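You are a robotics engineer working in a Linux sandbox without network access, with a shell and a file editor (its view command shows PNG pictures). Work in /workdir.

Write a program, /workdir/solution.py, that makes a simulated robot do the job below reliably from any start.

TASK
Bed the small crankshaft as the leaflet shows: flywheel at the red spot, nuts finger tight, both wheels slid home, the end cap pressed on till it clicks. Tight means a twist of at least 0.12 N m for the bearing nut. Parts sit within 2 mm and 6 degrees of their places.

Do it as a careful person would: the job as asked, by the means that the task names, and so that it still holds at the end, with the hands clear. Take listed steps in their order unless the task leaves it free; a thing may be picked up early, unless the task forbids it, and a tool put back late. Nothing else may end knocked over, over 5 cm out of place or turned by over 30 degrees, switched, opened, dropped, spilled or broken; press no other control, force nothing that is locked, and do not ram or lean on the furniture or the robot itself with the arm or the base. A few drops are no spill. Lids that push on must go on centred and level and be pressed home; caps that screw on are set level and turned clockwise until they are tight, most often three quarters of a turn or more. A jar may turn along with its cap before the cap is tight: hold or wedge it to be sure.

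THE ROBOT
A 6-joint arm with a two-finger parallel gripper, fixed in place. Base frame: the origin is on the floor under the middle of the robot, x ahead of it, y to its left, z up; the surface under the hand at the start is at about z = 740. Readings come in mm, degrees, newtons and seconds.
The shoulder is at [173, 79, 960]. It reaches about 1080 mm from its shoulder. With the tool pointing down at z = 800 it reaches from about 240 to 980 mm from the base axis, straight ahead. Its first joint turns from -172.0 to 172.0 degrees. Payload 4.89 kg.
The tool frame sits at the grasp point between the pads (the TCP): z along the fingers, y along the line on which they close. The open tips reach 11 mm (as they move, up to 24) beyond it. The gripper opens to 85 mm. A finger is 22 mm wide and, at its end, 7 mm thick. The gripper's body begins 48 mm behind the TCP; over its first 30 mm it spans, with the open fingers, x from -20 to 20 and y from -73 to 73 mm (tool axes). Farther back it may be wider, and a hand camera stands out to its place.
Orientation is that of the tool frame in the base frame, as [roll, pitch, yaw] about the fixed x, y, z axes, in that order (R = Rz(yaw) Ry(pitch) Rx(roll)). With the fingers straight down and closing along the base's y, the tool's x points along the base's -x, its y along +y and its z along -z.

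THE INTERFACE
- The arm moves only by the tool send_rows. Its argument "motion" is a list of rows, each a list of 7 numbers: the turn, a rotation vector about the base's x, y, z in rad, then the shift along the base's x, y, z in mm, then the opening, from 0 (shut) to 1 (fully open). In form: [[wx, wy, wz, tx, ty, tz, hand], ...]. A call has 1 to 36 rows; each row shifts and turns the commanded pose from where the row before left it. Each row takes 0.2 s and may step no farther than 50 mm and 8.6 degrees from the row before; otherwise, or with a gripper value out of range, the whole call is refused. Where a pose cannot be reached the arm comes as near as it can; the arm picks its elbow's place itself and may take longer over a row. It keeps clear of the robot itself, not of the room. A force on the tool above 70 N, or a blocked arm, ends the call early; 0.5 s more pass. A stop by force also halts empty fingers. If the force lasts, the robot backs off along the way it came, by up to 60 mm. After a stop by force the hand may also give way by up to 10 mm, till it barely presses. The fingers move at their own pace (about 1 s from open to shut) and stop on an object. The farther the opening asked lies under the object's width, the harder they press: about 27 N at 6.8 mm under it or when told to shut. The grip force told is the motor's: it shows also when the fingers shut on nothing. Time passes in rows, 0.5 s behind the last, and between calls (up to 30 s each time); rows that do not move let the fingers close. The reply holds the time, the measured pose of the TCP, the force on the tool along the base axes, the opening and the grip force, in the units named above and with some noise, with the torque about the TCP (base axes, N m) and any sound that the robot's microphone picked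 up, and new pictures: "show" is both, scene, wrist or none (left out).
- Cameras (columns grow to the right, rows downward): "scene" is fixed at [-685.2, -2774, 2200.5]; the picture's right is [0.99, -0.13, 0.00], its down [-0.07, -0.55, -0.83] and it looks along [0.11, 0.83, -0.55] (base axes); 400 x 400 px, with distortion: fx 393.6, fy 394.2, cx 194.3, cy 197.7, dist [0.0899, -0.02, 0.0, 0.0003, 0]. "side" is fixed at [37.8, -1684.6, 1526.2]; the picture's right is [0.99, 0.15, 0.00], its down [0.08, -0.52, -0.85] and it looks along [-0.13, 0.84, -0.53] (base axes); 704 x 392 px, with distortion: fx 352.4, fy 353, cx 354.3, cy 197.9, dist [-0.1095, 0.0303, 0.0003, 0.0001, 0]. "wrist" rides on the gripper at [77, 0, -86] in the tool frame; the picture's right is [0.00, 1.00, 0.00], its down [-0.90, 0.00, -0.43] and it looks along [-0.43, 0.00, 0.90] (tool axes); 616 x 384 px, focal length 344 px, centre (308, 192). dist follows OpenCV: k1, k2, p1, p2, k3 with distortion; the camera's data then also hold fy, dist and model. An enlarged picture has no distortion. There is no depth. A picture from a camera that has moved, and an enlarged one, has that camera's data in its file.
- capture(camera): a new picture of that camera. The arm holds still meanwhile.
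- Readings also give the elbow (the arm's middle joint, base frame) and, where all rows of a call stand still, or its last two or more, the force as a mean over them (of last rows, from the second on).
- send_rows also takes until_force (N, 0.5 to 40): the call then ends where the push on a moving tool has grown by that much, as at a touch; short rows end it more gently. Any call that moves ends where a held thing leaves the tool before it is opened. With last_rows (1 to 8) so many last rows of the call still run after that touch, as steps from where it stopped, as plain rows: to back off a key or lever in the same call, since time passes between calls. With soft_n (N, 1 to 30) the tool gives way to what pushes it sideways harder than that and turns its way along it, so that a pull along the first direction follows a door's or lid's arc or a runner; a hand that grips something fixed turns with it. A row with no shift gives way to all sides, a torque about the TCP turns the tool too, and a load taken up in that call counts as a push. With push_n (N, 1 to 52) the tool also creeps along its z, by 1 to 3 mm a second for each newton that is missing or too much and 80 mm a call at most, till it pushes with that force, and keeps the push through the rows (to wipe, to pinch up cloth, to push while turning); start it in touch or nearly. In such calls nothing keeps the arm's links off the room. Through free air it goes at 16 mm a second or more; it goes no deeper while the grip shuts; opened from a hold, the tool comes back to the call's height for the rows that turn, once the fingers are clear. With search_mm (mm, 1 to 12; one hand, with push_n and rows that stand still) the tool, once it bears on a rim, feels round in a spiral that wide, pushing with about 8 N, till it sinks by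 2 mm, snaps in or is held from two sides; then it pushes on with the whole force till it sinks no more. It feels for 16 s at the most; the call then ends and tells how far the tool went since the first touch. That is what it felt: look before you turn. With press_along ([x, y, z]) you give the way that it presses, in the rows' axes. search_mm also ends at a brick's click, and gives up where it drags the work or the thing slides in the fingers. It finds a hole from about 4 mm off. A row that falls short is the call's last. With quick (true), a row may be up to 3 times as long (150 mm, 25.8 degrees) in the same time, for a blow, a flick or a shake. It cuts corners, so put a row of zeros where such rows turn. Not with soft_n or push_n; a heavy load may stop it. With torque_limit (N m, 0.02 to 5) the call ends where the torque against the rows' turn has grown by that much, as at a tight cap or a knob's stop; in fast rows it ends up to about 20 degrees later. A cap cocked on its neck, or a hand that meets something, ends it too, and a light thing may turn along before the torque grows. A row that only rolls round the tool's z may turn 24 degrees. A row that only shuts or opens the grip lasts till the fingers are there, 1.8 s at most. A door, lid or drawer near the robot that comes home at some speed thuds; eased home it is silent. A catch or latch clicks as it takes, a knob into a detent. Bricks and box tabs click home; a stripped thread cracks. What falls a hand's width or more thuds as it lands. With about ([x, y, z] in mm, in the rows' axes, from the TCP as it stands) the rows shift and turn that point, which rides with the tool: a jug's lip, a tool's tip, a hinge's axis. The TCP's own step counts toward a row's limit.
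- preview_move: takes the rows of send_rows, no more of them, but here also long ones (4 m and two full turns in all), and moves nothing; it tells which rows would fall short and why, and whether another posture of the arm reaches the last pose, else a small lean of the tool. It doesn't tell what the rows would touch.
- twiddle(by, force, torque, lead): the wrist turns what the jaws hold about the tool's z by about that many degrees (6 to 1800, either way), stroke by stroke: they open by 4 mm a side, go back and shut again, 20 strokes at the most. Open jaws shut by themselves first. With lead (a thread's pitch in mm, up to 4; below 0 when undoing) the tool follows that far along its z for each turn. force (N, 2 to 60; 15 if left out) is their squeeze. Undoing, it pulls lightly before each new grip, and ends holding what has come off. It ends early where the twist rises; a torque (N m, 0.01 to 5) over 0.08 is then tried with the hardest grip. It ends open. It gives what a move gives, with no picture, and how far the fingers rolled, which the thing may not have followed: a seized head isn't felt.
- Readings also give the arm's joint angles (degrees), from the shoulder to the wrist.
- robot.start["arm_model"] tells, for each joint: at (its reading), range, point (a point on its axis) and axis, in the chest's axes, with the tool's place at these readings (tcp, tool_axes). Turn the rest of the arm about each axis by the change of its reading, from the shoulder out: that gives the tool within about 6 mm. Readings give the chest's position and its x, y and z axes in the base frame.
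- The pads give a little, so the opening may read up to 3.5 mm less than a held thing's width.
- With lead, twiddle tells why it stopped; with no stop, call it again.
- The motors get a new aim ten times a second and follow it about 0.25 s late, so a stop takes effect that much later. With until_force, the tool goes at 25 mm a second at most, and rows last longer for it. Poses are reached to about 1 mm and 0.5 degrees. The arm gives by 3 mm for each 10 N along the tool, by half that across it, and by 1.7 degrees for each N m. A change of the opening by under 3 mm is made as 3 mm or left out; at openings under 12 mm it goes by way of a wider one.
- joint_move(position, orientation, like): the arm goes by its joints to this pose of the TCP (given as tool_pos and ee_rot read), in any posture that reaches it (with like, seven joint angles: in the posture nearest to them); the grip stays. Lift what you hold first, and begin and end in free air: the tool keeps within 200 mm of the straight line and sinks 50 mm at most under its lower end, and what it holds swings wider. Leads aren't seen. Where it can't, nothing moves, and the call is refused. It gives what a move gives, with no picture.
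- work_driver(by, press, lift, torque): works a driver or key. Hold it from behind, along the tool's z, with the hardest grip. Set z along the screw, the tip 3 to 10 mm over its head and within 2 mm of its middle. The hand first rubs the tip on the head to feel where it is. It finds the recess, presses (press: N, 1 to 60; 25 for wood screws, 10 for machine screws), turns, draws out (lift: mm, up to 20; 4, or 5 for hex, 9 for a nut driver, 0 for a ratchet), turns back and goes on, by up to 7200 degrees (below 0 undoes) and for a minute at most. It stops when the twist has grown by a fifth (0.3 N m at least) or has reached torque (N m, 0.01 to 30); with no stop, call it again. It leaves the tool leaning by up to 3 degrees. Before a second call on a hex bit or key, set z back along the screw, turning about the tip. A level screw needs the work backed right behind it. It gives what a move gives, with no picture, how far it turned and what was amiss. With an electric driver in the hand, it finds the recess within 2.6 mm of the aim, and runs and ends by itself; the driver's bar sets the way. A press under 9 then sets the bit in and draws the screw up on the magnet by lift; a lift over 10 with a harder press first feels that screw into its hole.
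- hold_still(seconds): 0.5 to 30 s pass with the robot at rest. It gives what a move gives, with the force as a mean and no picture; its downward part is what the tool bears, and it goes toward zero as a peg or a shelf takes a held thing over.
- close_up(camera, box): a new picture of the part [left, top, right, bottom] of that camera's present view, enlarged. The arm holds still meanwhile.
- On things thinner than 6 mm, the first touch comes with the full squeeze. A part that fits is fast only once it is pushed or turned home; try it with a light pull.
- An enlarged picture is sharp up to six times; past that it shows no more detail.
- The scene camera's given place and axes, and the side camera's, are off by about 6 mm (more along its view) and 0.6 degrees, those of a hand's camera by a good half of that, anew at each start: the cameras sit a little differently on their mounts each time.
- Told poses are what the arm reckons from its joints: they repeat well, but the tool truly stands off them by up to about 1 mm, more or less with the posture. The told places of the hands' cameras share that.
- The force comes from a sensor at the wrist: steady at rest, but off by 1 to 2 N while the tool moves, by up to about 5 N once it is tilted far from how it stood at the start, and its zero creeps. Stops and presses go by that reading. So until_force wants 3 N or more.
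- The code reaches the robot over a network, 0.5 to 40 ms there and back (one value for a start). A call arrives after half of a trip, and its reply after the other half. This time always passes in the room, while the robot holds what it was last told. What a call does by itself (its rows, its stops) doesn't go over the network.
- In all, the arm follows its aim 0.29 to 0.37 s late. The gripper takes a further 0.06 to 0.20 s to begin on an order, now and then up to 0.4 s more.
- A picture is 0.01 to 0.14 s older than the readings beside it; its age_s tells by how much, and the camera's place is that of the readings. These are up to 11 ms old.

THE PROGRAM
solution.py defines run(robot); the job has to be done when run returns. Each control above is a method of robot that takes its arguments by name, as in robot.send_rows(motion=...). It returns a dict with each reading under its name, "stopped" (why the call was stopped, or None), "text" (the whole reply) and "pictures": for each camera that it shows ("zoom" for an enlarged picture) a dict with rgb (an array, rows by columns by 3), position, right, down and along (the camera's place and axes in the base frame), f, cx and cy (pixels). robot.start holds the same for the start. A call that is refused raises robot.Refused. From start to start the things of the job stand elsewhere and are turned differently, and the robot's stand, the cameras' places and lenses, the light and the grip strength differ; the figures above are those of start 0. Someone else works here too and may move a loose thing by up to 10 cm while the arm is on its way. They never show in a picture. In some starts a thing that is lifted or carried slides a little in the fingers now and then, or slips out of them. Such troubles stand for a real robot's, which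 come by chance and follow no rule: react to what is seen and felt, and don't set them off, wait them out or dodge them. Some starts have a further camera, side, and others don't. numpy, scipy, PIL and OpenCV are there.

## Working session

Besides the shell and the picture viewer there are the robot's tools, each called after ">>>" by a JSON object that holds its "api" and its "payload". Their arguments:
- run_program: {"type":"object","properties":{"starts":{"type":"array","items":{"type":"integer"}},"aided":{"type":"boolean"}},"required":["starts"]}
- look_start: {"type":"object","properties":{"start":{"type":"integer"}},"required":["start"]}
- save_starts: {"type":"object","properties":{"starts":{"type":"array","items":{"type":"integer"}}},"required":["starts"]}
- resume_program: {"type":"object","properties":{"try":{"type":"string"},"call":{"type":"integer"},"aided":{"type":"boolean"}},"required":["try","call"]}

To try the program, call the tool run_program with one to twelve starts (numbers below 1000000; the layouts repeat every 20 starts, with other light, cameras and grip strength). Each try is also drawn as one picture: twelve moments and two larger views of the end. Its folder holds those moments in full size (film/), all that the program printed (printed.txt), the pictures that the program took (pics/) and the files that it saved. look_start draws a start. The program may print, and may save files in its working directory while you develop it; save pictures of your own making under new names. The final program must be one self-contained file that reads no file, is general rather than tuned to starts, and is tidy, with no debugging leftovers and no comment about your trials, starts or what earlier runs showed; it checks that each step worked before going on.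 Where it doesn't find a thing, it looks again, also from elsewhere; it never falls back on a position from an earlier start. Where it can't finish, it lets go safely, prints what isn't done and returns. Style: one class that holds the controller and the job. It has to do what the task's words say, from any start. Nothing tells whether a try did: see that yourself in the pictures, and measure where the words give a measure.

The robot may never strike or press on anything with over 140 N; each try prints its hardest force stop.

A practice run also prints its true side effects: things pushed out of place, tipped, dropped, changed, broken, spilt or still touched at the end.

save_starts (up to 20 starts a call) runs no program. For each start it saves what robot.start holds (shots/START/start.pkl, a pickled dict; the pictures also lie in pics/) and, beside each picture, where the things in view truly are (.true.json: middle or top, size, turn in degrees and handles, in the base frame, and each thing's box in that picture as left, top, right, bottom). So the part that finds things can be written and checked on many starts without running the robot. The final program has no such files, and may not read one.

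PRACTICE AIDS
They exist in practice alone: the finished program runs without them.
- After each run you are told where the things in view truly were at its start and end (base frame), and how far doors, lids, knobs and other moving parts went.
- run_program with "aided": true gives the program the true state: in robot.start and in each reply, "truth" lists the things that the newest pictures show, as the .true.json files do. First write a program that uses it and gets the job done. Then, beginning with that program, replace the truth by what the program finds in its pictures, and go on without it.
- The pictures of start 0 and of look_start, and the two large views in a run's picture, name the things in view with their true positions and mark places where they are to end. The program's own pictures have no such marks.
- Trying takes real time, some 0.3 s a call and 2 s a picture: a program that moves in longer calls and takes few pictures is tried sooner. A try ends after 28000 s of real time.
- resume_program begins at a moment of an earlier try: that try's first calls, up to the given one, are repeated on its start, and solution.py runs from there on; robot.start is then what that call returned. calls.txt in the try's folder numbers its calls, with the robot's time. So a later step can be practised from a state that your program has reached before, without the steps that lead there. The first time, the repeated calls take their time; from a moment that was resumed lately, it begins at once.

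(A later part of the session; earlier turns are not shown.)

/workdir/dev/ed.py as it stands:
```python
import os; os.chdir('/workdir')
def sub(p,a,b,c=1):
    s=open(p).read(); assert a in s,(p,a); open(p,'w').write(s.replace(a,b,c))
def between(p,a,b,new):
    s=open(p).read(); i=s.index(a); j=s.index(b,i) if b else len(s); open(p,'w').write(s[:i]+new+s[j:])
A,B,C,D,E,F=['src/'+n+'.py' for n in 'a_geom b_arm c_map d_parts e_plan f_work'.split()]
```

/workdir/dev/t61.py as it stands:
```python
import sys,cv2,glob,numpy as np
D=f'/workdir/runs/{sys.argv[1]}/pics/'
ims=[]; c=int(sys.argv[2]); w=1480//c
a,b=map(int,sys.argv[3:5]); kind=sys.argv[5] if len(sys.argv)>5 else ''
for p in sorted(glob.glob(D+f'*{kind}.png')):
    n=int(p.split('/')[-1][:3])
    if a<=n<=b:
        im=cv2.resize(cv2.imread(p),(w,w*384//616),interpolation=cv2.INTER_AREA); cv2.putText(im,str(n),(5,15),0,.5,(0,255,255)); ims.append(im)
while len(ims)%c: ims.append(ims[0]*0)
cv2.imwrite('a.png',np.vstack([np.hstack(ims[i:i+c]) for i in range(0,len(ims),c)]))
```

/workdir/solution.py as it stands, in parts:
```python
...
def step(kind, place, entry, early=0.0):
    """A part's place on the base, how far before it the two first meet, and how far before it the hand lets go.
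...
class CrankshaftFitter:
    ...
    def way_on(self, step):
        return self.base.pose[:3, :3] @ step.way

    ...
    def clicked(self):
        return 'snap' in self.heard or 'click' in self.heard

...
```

View /workdir/dev/a.png

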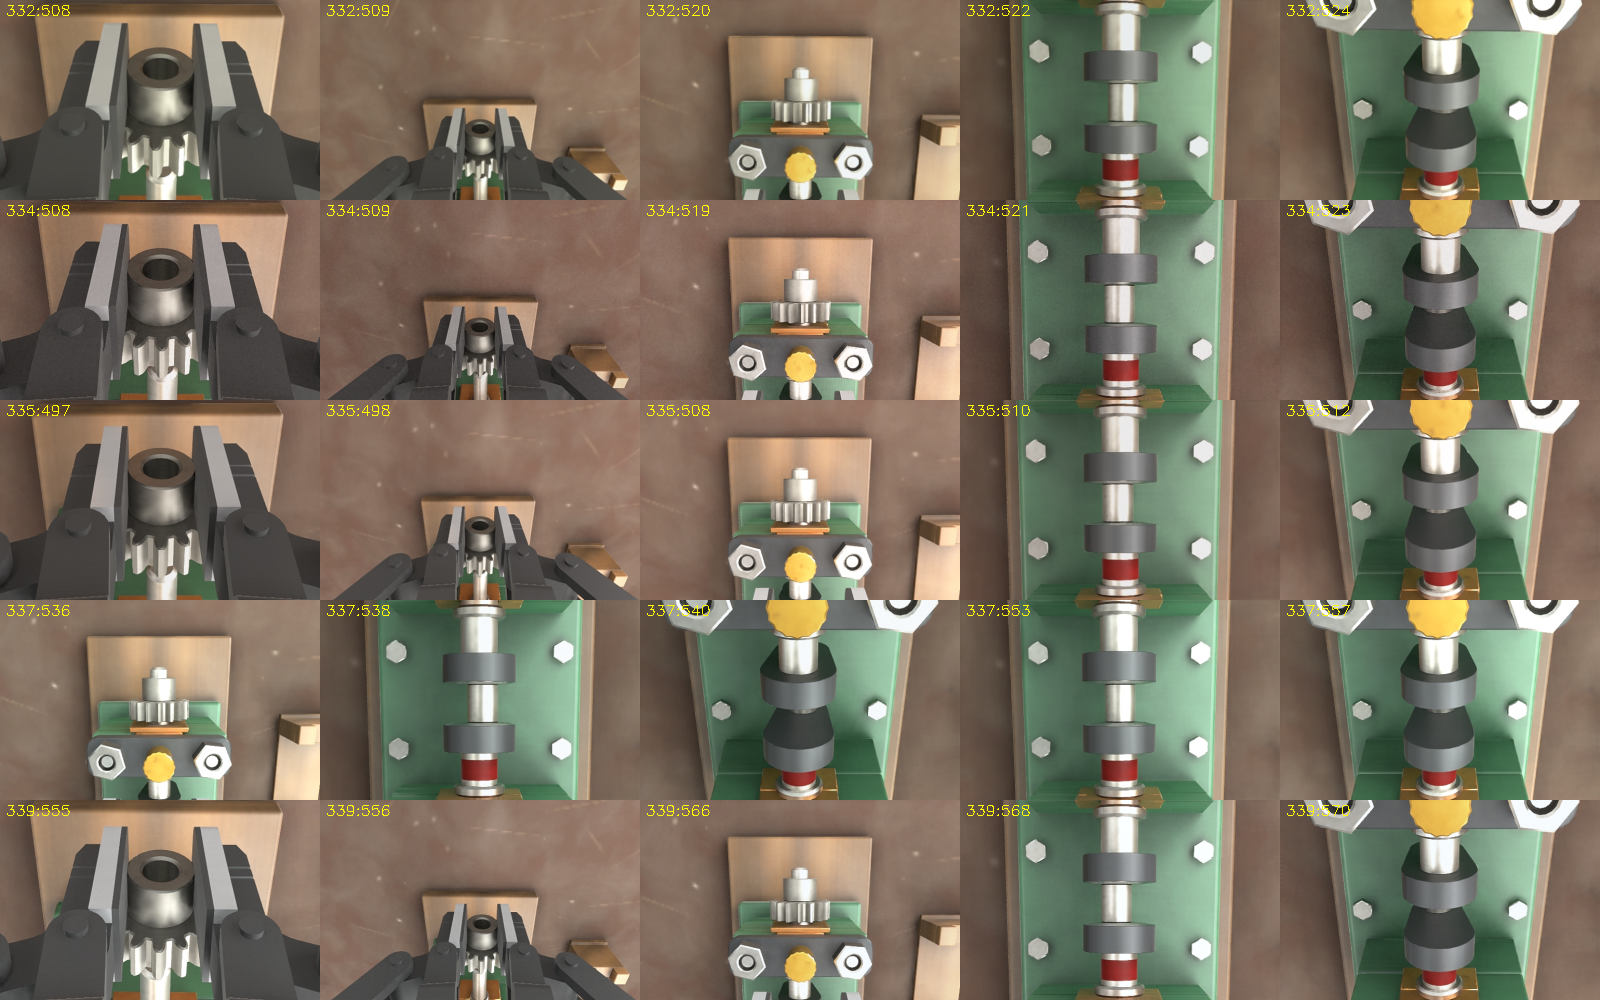

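```bash
cd /workdir/dev; cat > t81.py <<'E'
import sys,cv2,glob,numpy as np
rows=[]
for s in sys.argv[2:]:
    s,_,o=s.partition(':'); o=int(o or 0)
    ps=sorted(glob.glob(f'/workdir/runs/{sys.argv[1]}_start{s}/pics/*zoom.png'))[-12-o:-7-o]
    ims=[]
    for p in ps:
        im=cv2.resize(cv2.imread(p),(320,200),interpolation=cv2.INTER_AREA); cv2.putText(im,f"{s}:{p.split('/')[-1][:3]}",(5,15),0,.5,(0,255,255)); ims.append(im)
    rows.append(np.hstack(ims))
cv2.imwrite('a.png',np.vstack(rows))
E
python t81.py 047 332 334 335 337:2 339; grep -c -i click ../runs/047_start33[0-9]/calls.txt; tail -3 ../runs/047_start332/calls.txt; grep -n -i click ../solution.py
```

```text
../runs/047_start330/calls.txt:0
../runs/047_start331/calls.txt:0
../runs/047_start332/calls.txt:0
../runs/047_start333/calls.txt:0
../runs/047_start334/calls.txt:0
../runs/047_start335/calls.txt:0
../runs/047_start336/calls.txt:0
../runs/047_start337/calls.txt:0
../runs/047_start338/calls.txt:0
../runs/047_start339/calls.txt:0
469 1355.4 s send_rows
470 1355.4 s close_up
471 1360.5 s send_rows
1802:    def clicked(self):
1803:        return 'snap' in self.heard or 'click' in self.heard
1806:        """Presses the cap on, a little harder each time, till it clicks."""
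1808:            if self.clicked() or -np.array(self.reading['ft_force']) @ way > 50:
1866:            if short is not None and (short > 1.3 or step.kind == 'end cap' and not self.clicked()):
```

View /workdir/dev/a.png

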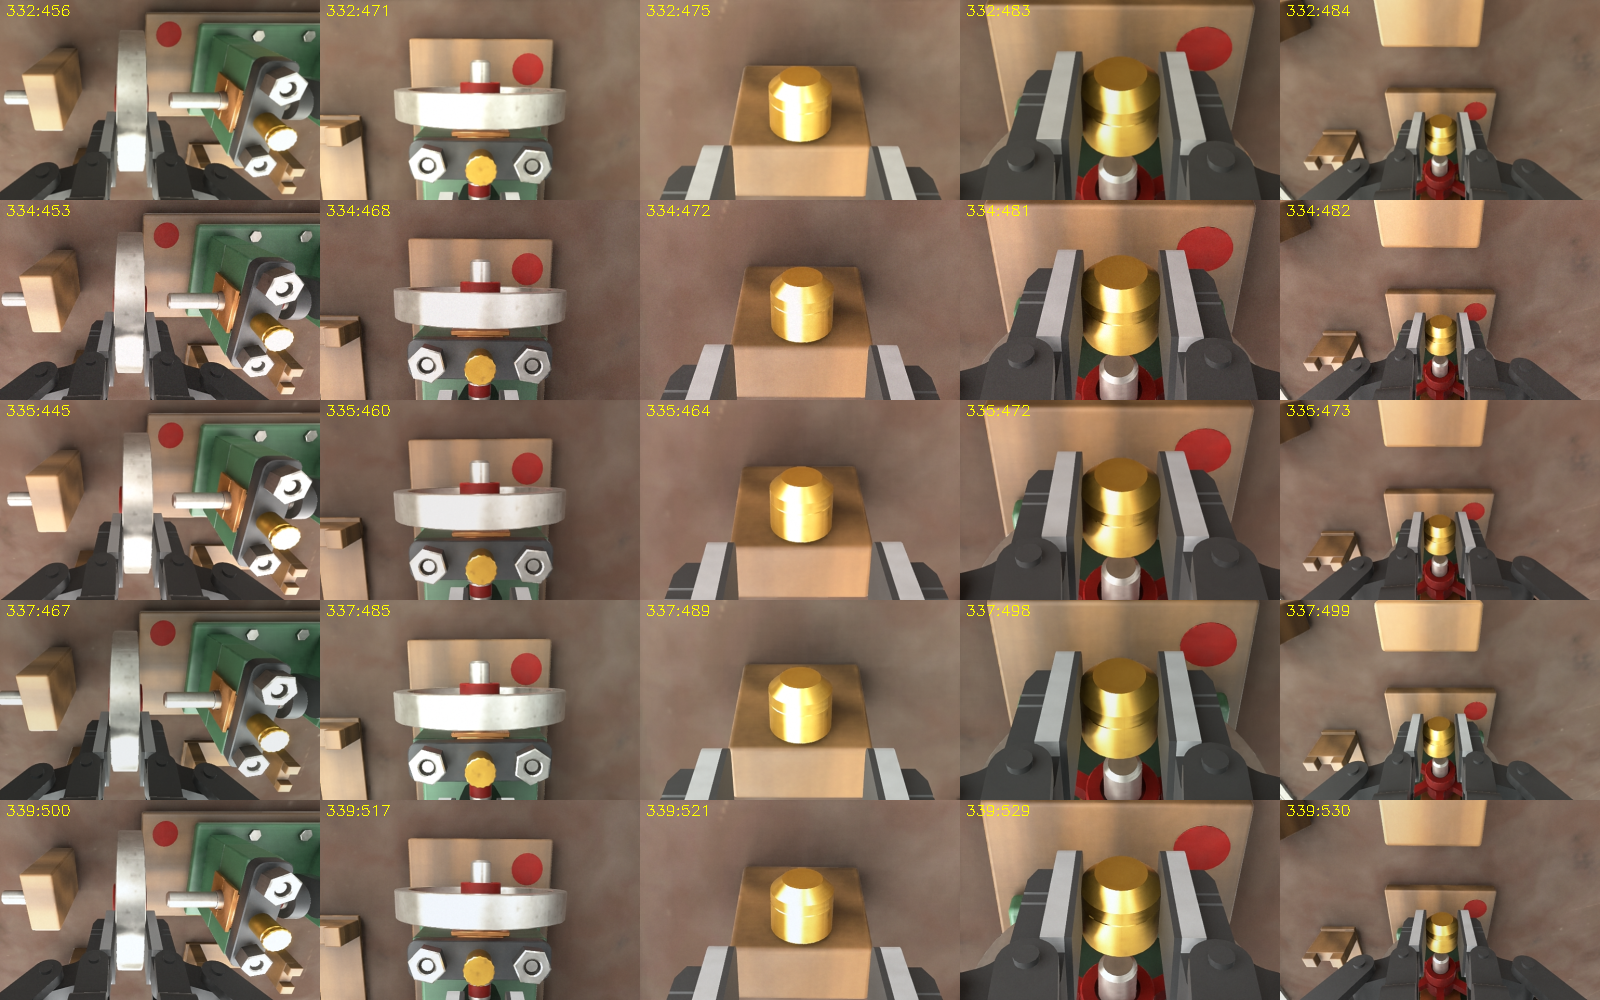

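```bash
cd /workdir/dev; python - <<'E'
import cv2,numpy as np,glob
ims=[]
for s,n in ((332,495),(335,484),(337,None),(334,495),(339,542),(333,None)):
    ps=sorted(glob.glob(f'/workdir/runs/047_start{s}/pics/*zoom.png'))
    p=f'/workdir/runs/047_start{s}/pics/{n}_zoom.png' if n else ps[-9 if s==337 else -7]
    im=cv2.resize(cv2.imread(p),(520,324),interpolation=cv2.INTER_AREA); cv2.putText(im,f"{s}:{p.split('/')[-1][:3]}",(5,15),0,.5,(0,255,255)); ims.append(im)
cv2.imwrite('a.png',np.vstack([np.hstack(ims[:3]),np.hstack(ims[3:])]))
E
sed -n 1700,1981p ../solution.py
```

```text
                break
        raise RuntimeError(f'no {step.kind} could be found and picked up')

    # ---- putting on

    def way_on(self, step):
        return self.base.pose[:3, :3] @ step.way

    def base_in_view(self, view):
        """The base's pose as this picture shows it, which takes up the arm's error hereabouts."""
        others = [thing for thing in self.things if thing.fitted]
        others += [Bag(shape=self.held.shape, pose=view.tool @ self.held.in_hand)] if self.held else []
        seen = best_fit([view], self.base.shape, [self.base.pose], (0.6, 0.6, 0.4, 0, 0, 0.1), others)
        return seen.pose if seen.share > 0.5 else self.base.pose

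    def play_of_keep(self, view, place):
        """How far the keep sits off this place on its studs."""
        others = [thing for thing in self.things if thing.fitted and thing.kind != 'keep']
        others += [self.base, Bag(shape=self.held.shape, pose=view.tool @ self.held.in_hand)]
        seen = best_fit([view], SHAPES['keep'], [place], (0.6, 0.6, 0, 0, 0, 0.5), others)
        return (seen.pose - place)[:3, 3] * (seen.share > 0.5)

    def offer(self, step):
        """Brings the part before its place and looks; gives the tool pose at which it is on, if there is one."""
        part, place = self.held, carry(self.base.pose, step.place[:3, 3])
        cloud = self.cloud(place, 400)
        tool = self.berth_on_base(step, part.in_hand, part.width, self.base.pose, cloud, slack=1)
        if tool is None or not self.travel(moved(tool, -(step.entry - step.early + 16) * self.way_on(step))):
            return None
        if not self.held:
            return None
        self.see_held()
        view = self.picture(place, 150)
        base_pose = self.base_in_view(view)
        if step.kind == 'oiler':
            base_pose = moved(base_pose, self.play_of_keep(view, base_pose @ moved(step.place, -10 * Z)))
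        cloud = carry(base_pose @ inv(self.base.pose), cloud)
        return self.berth_on_base(step, part.in_hand, part.width, base_pose, cloud, slack=1)

    def slide_on(self, step, tool):
        """Brings the part to the tool pose along the step's way, and feels about where it catches.

        An oiler would tip over if it were dragged, so it gets one straight push only.
        """
        way, entry, slender = self.way_on(step), step.entry - step.early, step.kind == 'oiler'
        enough = 1.5 if step.kind == 'pinion' else 3.5

        def short():
            return (tool - self.tool())[:3, 3] @ way

        self.reach(moved(tool, -(entry + 3) * way), 0.3, 10)
        for attempt in range(1 if slender else 3):
            if attempt:
                self.send([[0.0] * 6 + [self.opening / 85]] * 5, push_n=6 + 8 * attempt, press_along=way.tolist(),
                          search_mm=3)
                self.aim = self.tool()
                self.mind_the_grip(self.aim)
            if self.held and short() >= enough:
                self.shift((short() + (1.5 if step.early else 5)) * way, step=2.5, settle=2, until_force=10)
            if not self.held or slender and short() < -2.5:
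                break
            if short() < enough:
                return True
        self.shift(min(0, short() - entry - 16) * way, step=5)
        return False

    def run_down(self, seat, short):
        """Turns the nut between the fingers till it stops; tells whether it is tight.

        The hand drifts as it turns, so it is set back over the seat after each run.
        """
        for _ in range(8):
            self.reading = self.robot.twiddle(by=900, force=15, torque=NUT_TORQUE, lead=NUT_PITCH)
            self.aim, self.opening = self.tool(), self.reading['width']
            if self.reading['stopped']:
                break
            short = max(0, short - NUT_PITCH * 900 / 360)
            self.move(placed(self.aim, seat + short * Z), step=2.5, settle=1, until_force=8)
        return 'torque asked' in str(self.reading['stopped']) and self.reading['width'] > 21

    def tighten(self, step, part):
        """Runs the nut down its stud; tells by how much it is then short of its seat, or None if it has gone."""
        self.held, short = None, step.early
        seat = np.r_[self.tool()[:2, 3], self.table + KEEP_TOP + 3 + tip_length(part.width)]
        for attempt in range(3):
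            if attempt:
                round_nut = placed(round_nut, seat + max(0, short) * Z)
                if not self.travel(moved(round_nut, 30 * Z)):
                    continue
                self.move(round_nut, step=5, settle=1, until_force=8)
            tight = self.run_down(seat, short)
            round_nut = self.aim
            if not tight:
                self.set_opening(part.width + 10)
            self.shift(45 * Z, step=15)
            short = self.inspect(step, part)
            if tight and (short is None or short < 2.5):
                return 0.0
            if short is None or short > 6 and not tight:
                return short
        raise RuntimeError('a nut would not run down tight')

    def clicked(self):
        return 'snap' in self.heard or 'click' in self.heard

    def press_cap(self, way):
        """Presses the cap on, a little harder each time, till it clicks."""
        for _ in range(16):
            if self.clicked() or -np.array(self.reading['ft_force']) @ way > 50:
                break
            self.shift(2 * way, settle=2)

    def push_home(self, step, force):
        """Pushes a wheel or the cap along the shaft, with a fingertip on either side of the shaft's end."""
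        way, half = self.way_on(step), -(SHAPES[step.kind].corners @ step.way).min()
        self.set_opening({'flywheel': 16, 'pinion': 14, 'end cap': 4}[step.kind])
        tool = frame(*step.place[:3, 3] - (half + 10.5) * step.way, heading(step.way), -15) @ DOWN
        start = moved(self.base.pose @ tool @ frame(z=5 - tip_length(self.opening)), -17 * way)
        if self.travel(start):
            self.shift((21 + force / 2) * way, step=2.5, settle=2, until_force=force)
            if step.kind == 'end cap':
                self.press_cap(way)
            self.move(start)

    def inspect(self, step, part):
        """Looks at the part on the base, and tells by how much it is short of its place; None if it is not there.

        Unless it is seen to be home, it is looked at from three sides, of which two have to agree.
        """
        upright, way = step.way[2] != 0, self.way_on(step)
        turns = {'nut': turns_about(Z, 60)[:10], 'crankshaft': turns_about(Y, 36)}.get(step.kind, [frame()])
        spread = np.r_[0.3 + 2 * np.abs(step.way), 1, 4 if step.kind == 'crankshaft' else 1, 3 if upright else 1]
        others = [thing for thing in self.things if thing is not part]
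        home, views, sights = self.base.pose @ step.place, [], []
        part.pose = home
        for slant in (45, 30, 15) if upright else (5, 35, 20):
            view = self.look_at(carry(home, part.shape.skin), 120, slant, views)
            if view:
                views.append(view)
                place = self.base_in_view(view) @ step.place
                poses = [moved(place, -short * way) @ turn
                         for short in np.arange(-1, step.entry, 1.5) for turn in turns]
                poses = [pose for _, pose in sweep([view], part.shape, poses, 0.5, 0.5)[:3]]
                seen = best_fit([view], part.shape, poses, spread, others, axes=place)
                if seen.share > 0.55:
                    sights.append(((place - seen.pose)[:3, 3] @ way, seen.pose))
                    if sights[-1][0] < 1.3:
                        break
        if not sights:
            return None
        short, pose = sorted(sights, key=lambda sight: sight[0])[(len(sights) - 1) // 2]
        if short >= 2 and sum(abs(other - short) < 1.5 for other, _ in sights) < 2:
            return None
        part.pose = moved(placed(pose, home[:3, 3]), -short * way)
        return short

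    def release(self, step, part):
        """Lets the part go and pushes it home if need be; tells by how much it is short, or None if it has gone."""
        if step.kind == 'end cap':
            self.press_cap(self.way_on(step))
        if self.held:
            self.let_go(self.way_on(step))
        if step.kind == 'flywheel':
            self.push_home(step, 8)
        short = self.inspect(step, part)
        for force in (12, 20, 30) if step.kind in WAYS_ON else ():
            if short is not None and (short > 1.3 or step.kind == 'end cap' and not self.clicked()):
                self.push_home(step, force)
                short = self.inspect(step, part)
        return short

    def seat(self, step):
        """Finishes the step once the part is on, and checks it; tells whether the part is home."""
        part = self.held
        short = self.tighten(step, part) if step.kind == 'nut' else self.release(step, part)
        if short is None:
            print(f'The {step.kind} is not seen in its place and has to be found again.')
            self.lose(part, part.pose[:3, 3])
        else:
            part.fitted, part.way_off = short < 2, -self.way_on(step)
        return part.fitted

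    def install(self, step):
        """Fetches a part and puts it in its place; tries again, with a new grip if need be, where that fails."""
        misses = 0
        for _ in range(6 * len(step.aims)):
            if not self.held:
                self.fetch(step)
                misses = 0
            self.heard = ''
            tool = self.offer(step)
            if tool is not None and self.slide_on(step, tool @ step.aims[misses % len(step.aims)]):
                if self.seat(step):
                    return
            elif self.held:
                misses += 1
                if tool is None or misses >= len(step.aims):
                    self.put_aside(self.table_berths(step, self.held, 0, 62))
        raise RuntimeError(f'the {step.kind} would not go on')

    # ---- turning the crank

    def see_crank(self, crank):
        """The bedded crankshaft's pose with the crank straight down, and by how much it is turned from that."""
        home, views = self.base.pose @ frame(z=SHAFT_Z), []
        target, along = carry(home, -10 * Z), heading(home[:2, 1])
        for slant in (0, 24):
            for distance in (200, 250):
                poses = sorted((self.viewpoint(target, distance, along + yaw, slant) for yaw in (0, 180)), key=strain)
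                if view := self.look_from(poses, target, 80):
                    views.append(view)
                    break
        others = [thing for thing in self.things if thing is not crank]
        seen = best_fit(views, crank.shape, [home @ frame(pitch=roll) for roll in range(-90, 91, 5)],
                        (1, 1, 0.5, 0.2, 3, 0.2), others, axes=home)
        if seen.share < 0.55:
            return home, None
        crank.pose = placed(seen.pose, home[:3, 3])
        return placed(home, seen.pose[:3, 3]), turn_between(home, seen.pose) @ home[:3, 1]

    def hang_crank(self):
        """Turns the shaft in its bearings, by the webs, till the crank hangs straight down; tells whether it does.

        Each turn is made a little short, so that the crank does not swing over to the other side.
        """
        crank = next(thing for thing in self.things if thing.kind == 'crankshaft')
        grip = GRIPS['crankshaft'][0]
        for tries_left in range(7, -1, -1):
            home, roll = self.see_crank(crank)
            if roll is None or abs(roll) < 3 or not tries_left:
                return roll is not None and abs(roll) < 6
            on_webs = min((frame(yaw=yaw) @ DOWN @ frame(z=grip.depth - tip_length(grip.width)) for yaw in (90, -90)),
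                          key=lambda tool: strain(home @ tool))
            tool = home @ frame(pitch=np.clip(0.87 * roll, -25, 25)) @ on_webs
            self.set_opening(grip.width + 16)
            if self.travel(tool @ frame(z=-HOVER)):
                self.reach(tool @ frame(z=-25), 0.5)
                if self.move(tool, step=5, settle=2, until_force=8):
                    self.set_opening(grip.width - 4)
                    self.move(home @ on_webs, settle=2)
                    self.set_opening(grip.width + RELEASE)
                self.move(self.aim @ frame(z=-HOVER), step=15)

    # ---- the whole job

    def get_ready(self):
        """Finds the base, and maps everything round it; measures anew if a part is not seen on its stand."""
        for tries_left in (2, 1, 0):
            self.mount, self.things = self.told_mount, []
            self.base = self.find_base()
            self.things.append(self.base)
            if self.calibrate():
                self.map_fixtures(self.first_views)
                if not (tries_left and any(self.lacks(kind) for kind in STANDS)):
                    break
        else:
            raise RuntimeError('the base could not be measured')
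        self.map_parts(self.first_views)
        self.first_parts = [Bag(**vars(thing)) for thing in self.things if thing.kind in (*TWINS, 'unknown')]

    def work(self):
        """Does the job, or as much of it as can be done, and ends with the hand empty and clear."""
        done = 0
        try:
            self.get_ready()
            for each in STEPS:
                self.install(each)
                done += 1
                if each.kind == 'crankshaft':
                    self.hang_crank()
            if not self.hang_crank():
                print('The crank is not seen to hang straight down.')
            print('The crankshaft is bedded, with all parts on.')
        except Exception as trouble:
            left = [f'{count} x {kind}' for kind, count in Counter(each.kind for each in STEPS[done:]).items()]
            print(f'Stopped: {trouble}. Not fitted:', ', '.join(left) or 'nothing')
        self.set_down()
        self.travel(self.raised(self.aim, self.table + 300))


def run(robot):
    CrankshaftFitter(robot).work()
```

View /workdir/dev/a.png

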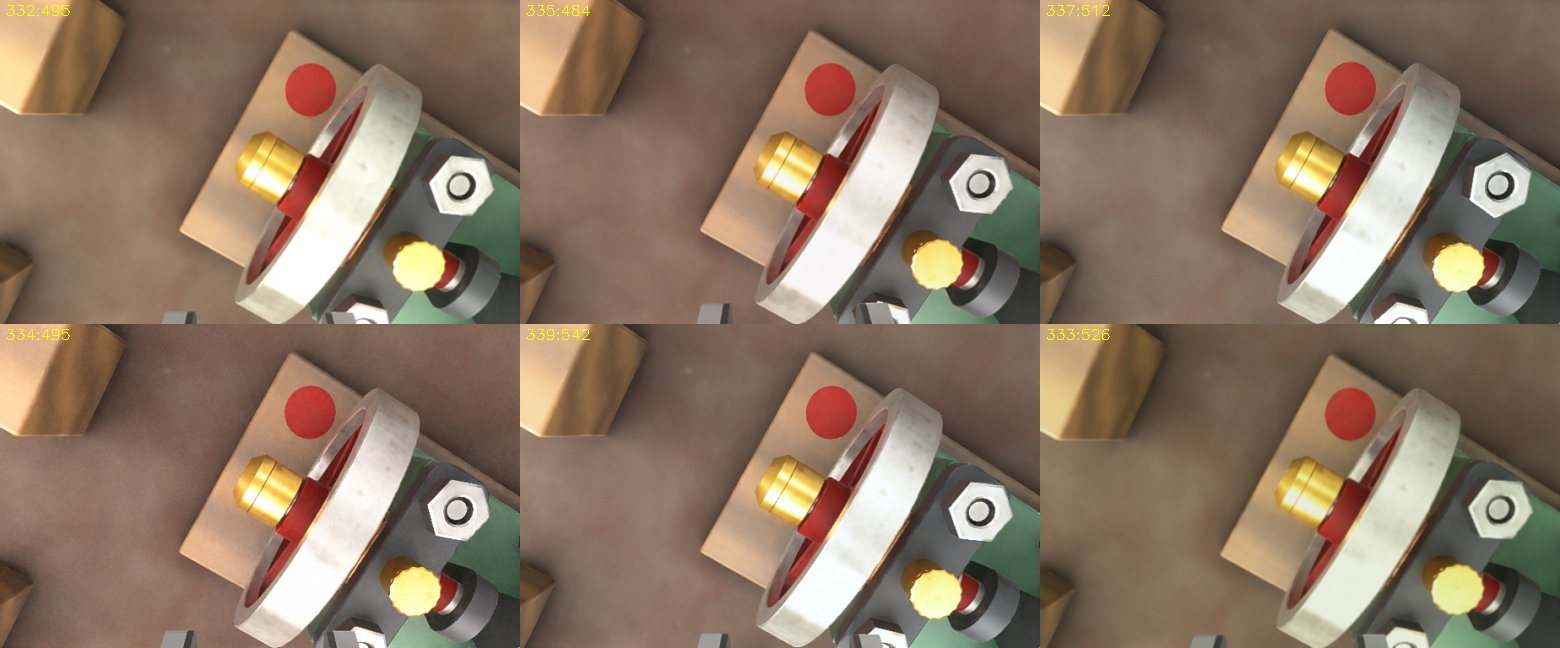

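```bash
cd /workdir; for s in 330 331 332 333 334 335 336 337 338 339; do echo -n "$s: "; ls runs/047_start$s/pics/*zoom.png | tail -16 | xargs -n1 basename | cut -c1-3 | tr '\n' ' '; echo; done; cat runs/047_start338/printed.txt; grep -n twiddle runs/047_start338/calls.txt; ls runs/047_start338/pics/*.png | xargs -n1 basename | sed 's/.png//;s/_zoom/z/;s/_wrist/w/' | tr '\n' ' '
```

```text
330: 471 480 483 493 494 512 516 526 527 538 542 551 552 563 565 567 
331: 480 489 493 501 502 515 519 527 528 538 542 551 552 563 565 567 
332: 437 444 447 455 456 471 475 483 484 495 498 508 509 520 522 524 
333: 468 470 473 484 485 500 504 512 513 526 529 539 540 551 554 556 
334: 431 440 443 452 453 468 472 481 482 495 500 508 509 519 521 523 
335: 422 431 435 444 445 460 464 472 473 484 487 497 498 508 510 512 
336: 455 464 467 475 476 492 496 504 505 517 520 530 531 540 542 544 
337: 457 466 467 485 489 498 499 512 515 525 526 536 538 540 553 557 
338: 733 743 746 755 756 771 775 786 787 798 801 813 814 824 826 828 
339: 478 487 490 499 500 517 521 529 530 542 546 555 556 566 568 570 
The half bearing slipped out of the fingers and has to be found again.
The crankshaft slipped out of the fingers and has to be found again.
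The oiler is not seen in its place and has to be found again.
The crankshaft is bedded, with all parts on.
388:388 752.4 s twiddle
390:390 815.4 s twiddle
392:392 852.1 s twiddle
416:416 946.3 s twiddle
418:418 1009.3 s twiddle
420:420 1046.9 s twiddle
441:441 1137.4 s twiddle
443:443 1202.7 s twiddle
445:445 1240.4 s twiddle
464:464 1328.2 s twiddle
466:466 1391.9 s twiddle
468:468 1430.0 s twiddle
000_scene 000_side 000w 003w 006w 009z 012z 014z 017z 019z 020z 024w 027w 030w 032w 035w 037w 039w 042w 044w 047z 049z 052z 054z 057z 059z 062z 067z 071z 073z 076z 080z 084z 099w 101w 103z 106z 108z 112z 122z 123z 135z 140z 148z 160z 168z 177z 186z 187z 195z 199z 208w 210w 212w 214w 216w 218w 220w 223w 225w 228z 230z 232z 235z 237z 242z 250z 251z 262z 264z 267z 280z 282z 287z 296z 297z 307z 311z 318z 331z 338z 346z 354z 355z 365z 368z 378z 379z 389z 393z 402z 403z 412z 415z 426z 427z 442z 446z 457z 458z 473z 476z 485z 486z 501z 504z 513z 514z 526z 530z 538z 539z 548z 552z 558z 566z 569z 578z 579z 587z 588z 597z 601z 603z 607w 609w 611w 613w 615w 618w 620w 622w 624w 626w 628w 631z 635z 640z 643z 645z 648z 650z 652z 655z 657z 663z 667z 669z 671z 673z 676z 682z 693z 696w 698w 700w 702w 704w 706w 708w 710w 713w 716z 718z 720z 724z 732z 733z 743z 746z 755z 756z 771z 775z 786z 787z 798z 801z 813z 814z 824z 826z 828z 
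```

```bash
cd /workdir/dev; python t61.py 047_start338 5 548 746 zoom
```

```text
(no output)
```

View /workdir/dev/a.png

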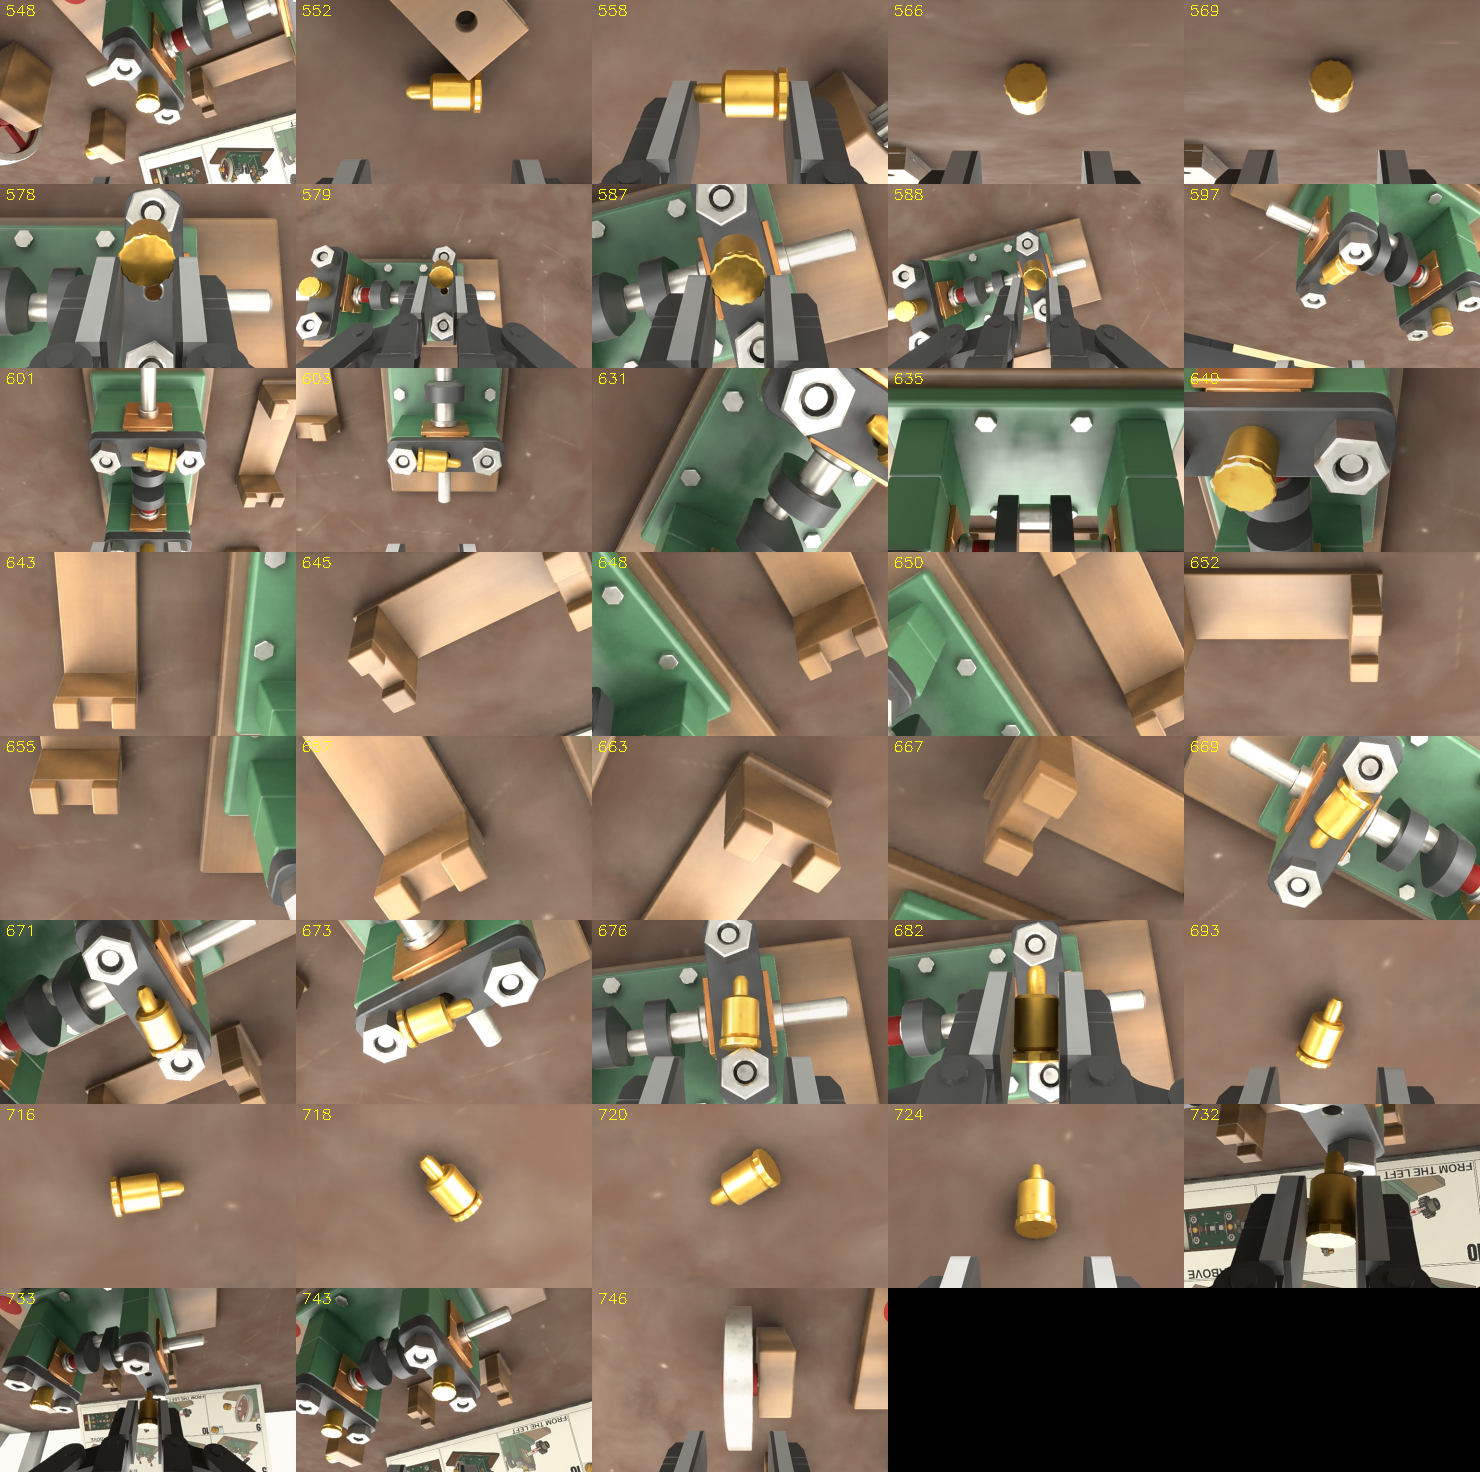

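```bash
cd /workdir/dev; python - <<'E'
exec(open('ed.py').read())
sub(F,"""            part.fitted, part.way_off = short < 2, -self.way_on(step)
        return part.fitted
""","""            part.fitted, part.way_off = short < 2, -self.way_on(step)
        if part.fitted and step.kind == 'end cap' and not self.clicked():
            print('The end cap is seen to be home, but it was not heard to click.')
        return part.fitted
""")
E
cd /workdir; cat src/[a-z]_*.py > solution.py; python -m py_compile solution.py && echo ok; awk 'length>120' solution.py | wc -l; diff /tmp/final_candidate_5.py solution.py; cp solution.py /tmp/final_candidate_6.py; grep -n -i -E 'trial|earlier|practice|debug|todo|start [0-9]|aided|truth' solution.py; grep -n -E '^class |^import |^from ' solution.py; grep -n 'print(' solution.py; sed -n 1,30p solution.py; python -m pyflakes solution.py 2>&1 | head
```

```text
ok
0
1879a1880,1881
>         if part.fitted and step.kind == 'end cap' and not self.clicked():
>             print('The end cap is seen to be home, but it was not heard to click.')
1182:    def look_at(self, points, height, best_slant=20, earlier=()):
1183:        """A near picture of these points, from where few of them are hidden and unlike the earlier views."""
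1195:                alike = sum(max(0, unit(eye - target) @ unit(view.pose[:3, 3] - target) - 0.75) for view in earlier)
7:import itertools
8:from collections import Counter
9:from types import SimpleNamespace as Bag
11:import cv2
12:import numpy as np
13:from numpy.linalg import inv, norm
14:from scipy import ndimage
15:from scipy.spatial import ConvexHull, KDTree
16:from scipy.spatial.transform import Rotation
845:class CrankshaftFitter:
896:            print(f'The {self.held.kind} slipped out of the fingers and has to be found again.')
1876:            print(f'The {step.kind} is not seen in its place and has to be found again.')
1881:            print('The end cap is seen to be home, but it was not heard to click.')
1973:                print('The crank is not seen to hang straight down.')
1974:            print('The crankshaft is bedded, with all parts on.')
1977:            print(f'Stopped: {trouble}. Not fitted:', ', '.join(left) or 'nothing')
"""Beds the small crankshaft in its base, in the order that the leaflet gives.

Everything is found with the wrist camera, by fitting edge models of the kit's
parts to its pictures. Lengths are in mm and angles in degrees; a pose is a
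4 x 4 matrix in the robot's base frame unless it is said to be in another.
"""
import itertools
from collections import Counter
from types import SimpleNamespace as Bag

import cv2
import numpy as np
from numpy.linalg import inv, norm
from scipy import ndimage
from scipy.spatial import ConvexHull, KDTree
from scipy.spatial.transform import Rotation

X, Y, Z = np.eye(3)


# ---------------------------------------------------------------- geometry

def frame(x=0.0, y=0.0, z=0.0, yaw=0.0, pitch=0.0, roll=0.0):
    pose = np.eye(4)
    pose[:3, :3] = Rotation.from_euler('xyz', [roll, pitch, yaw], degrees=True).as_matrix()
    pose[:3, 3] = x, y, z
    return pose


def nudge(change):
python3.13: No module named pyflakes
```

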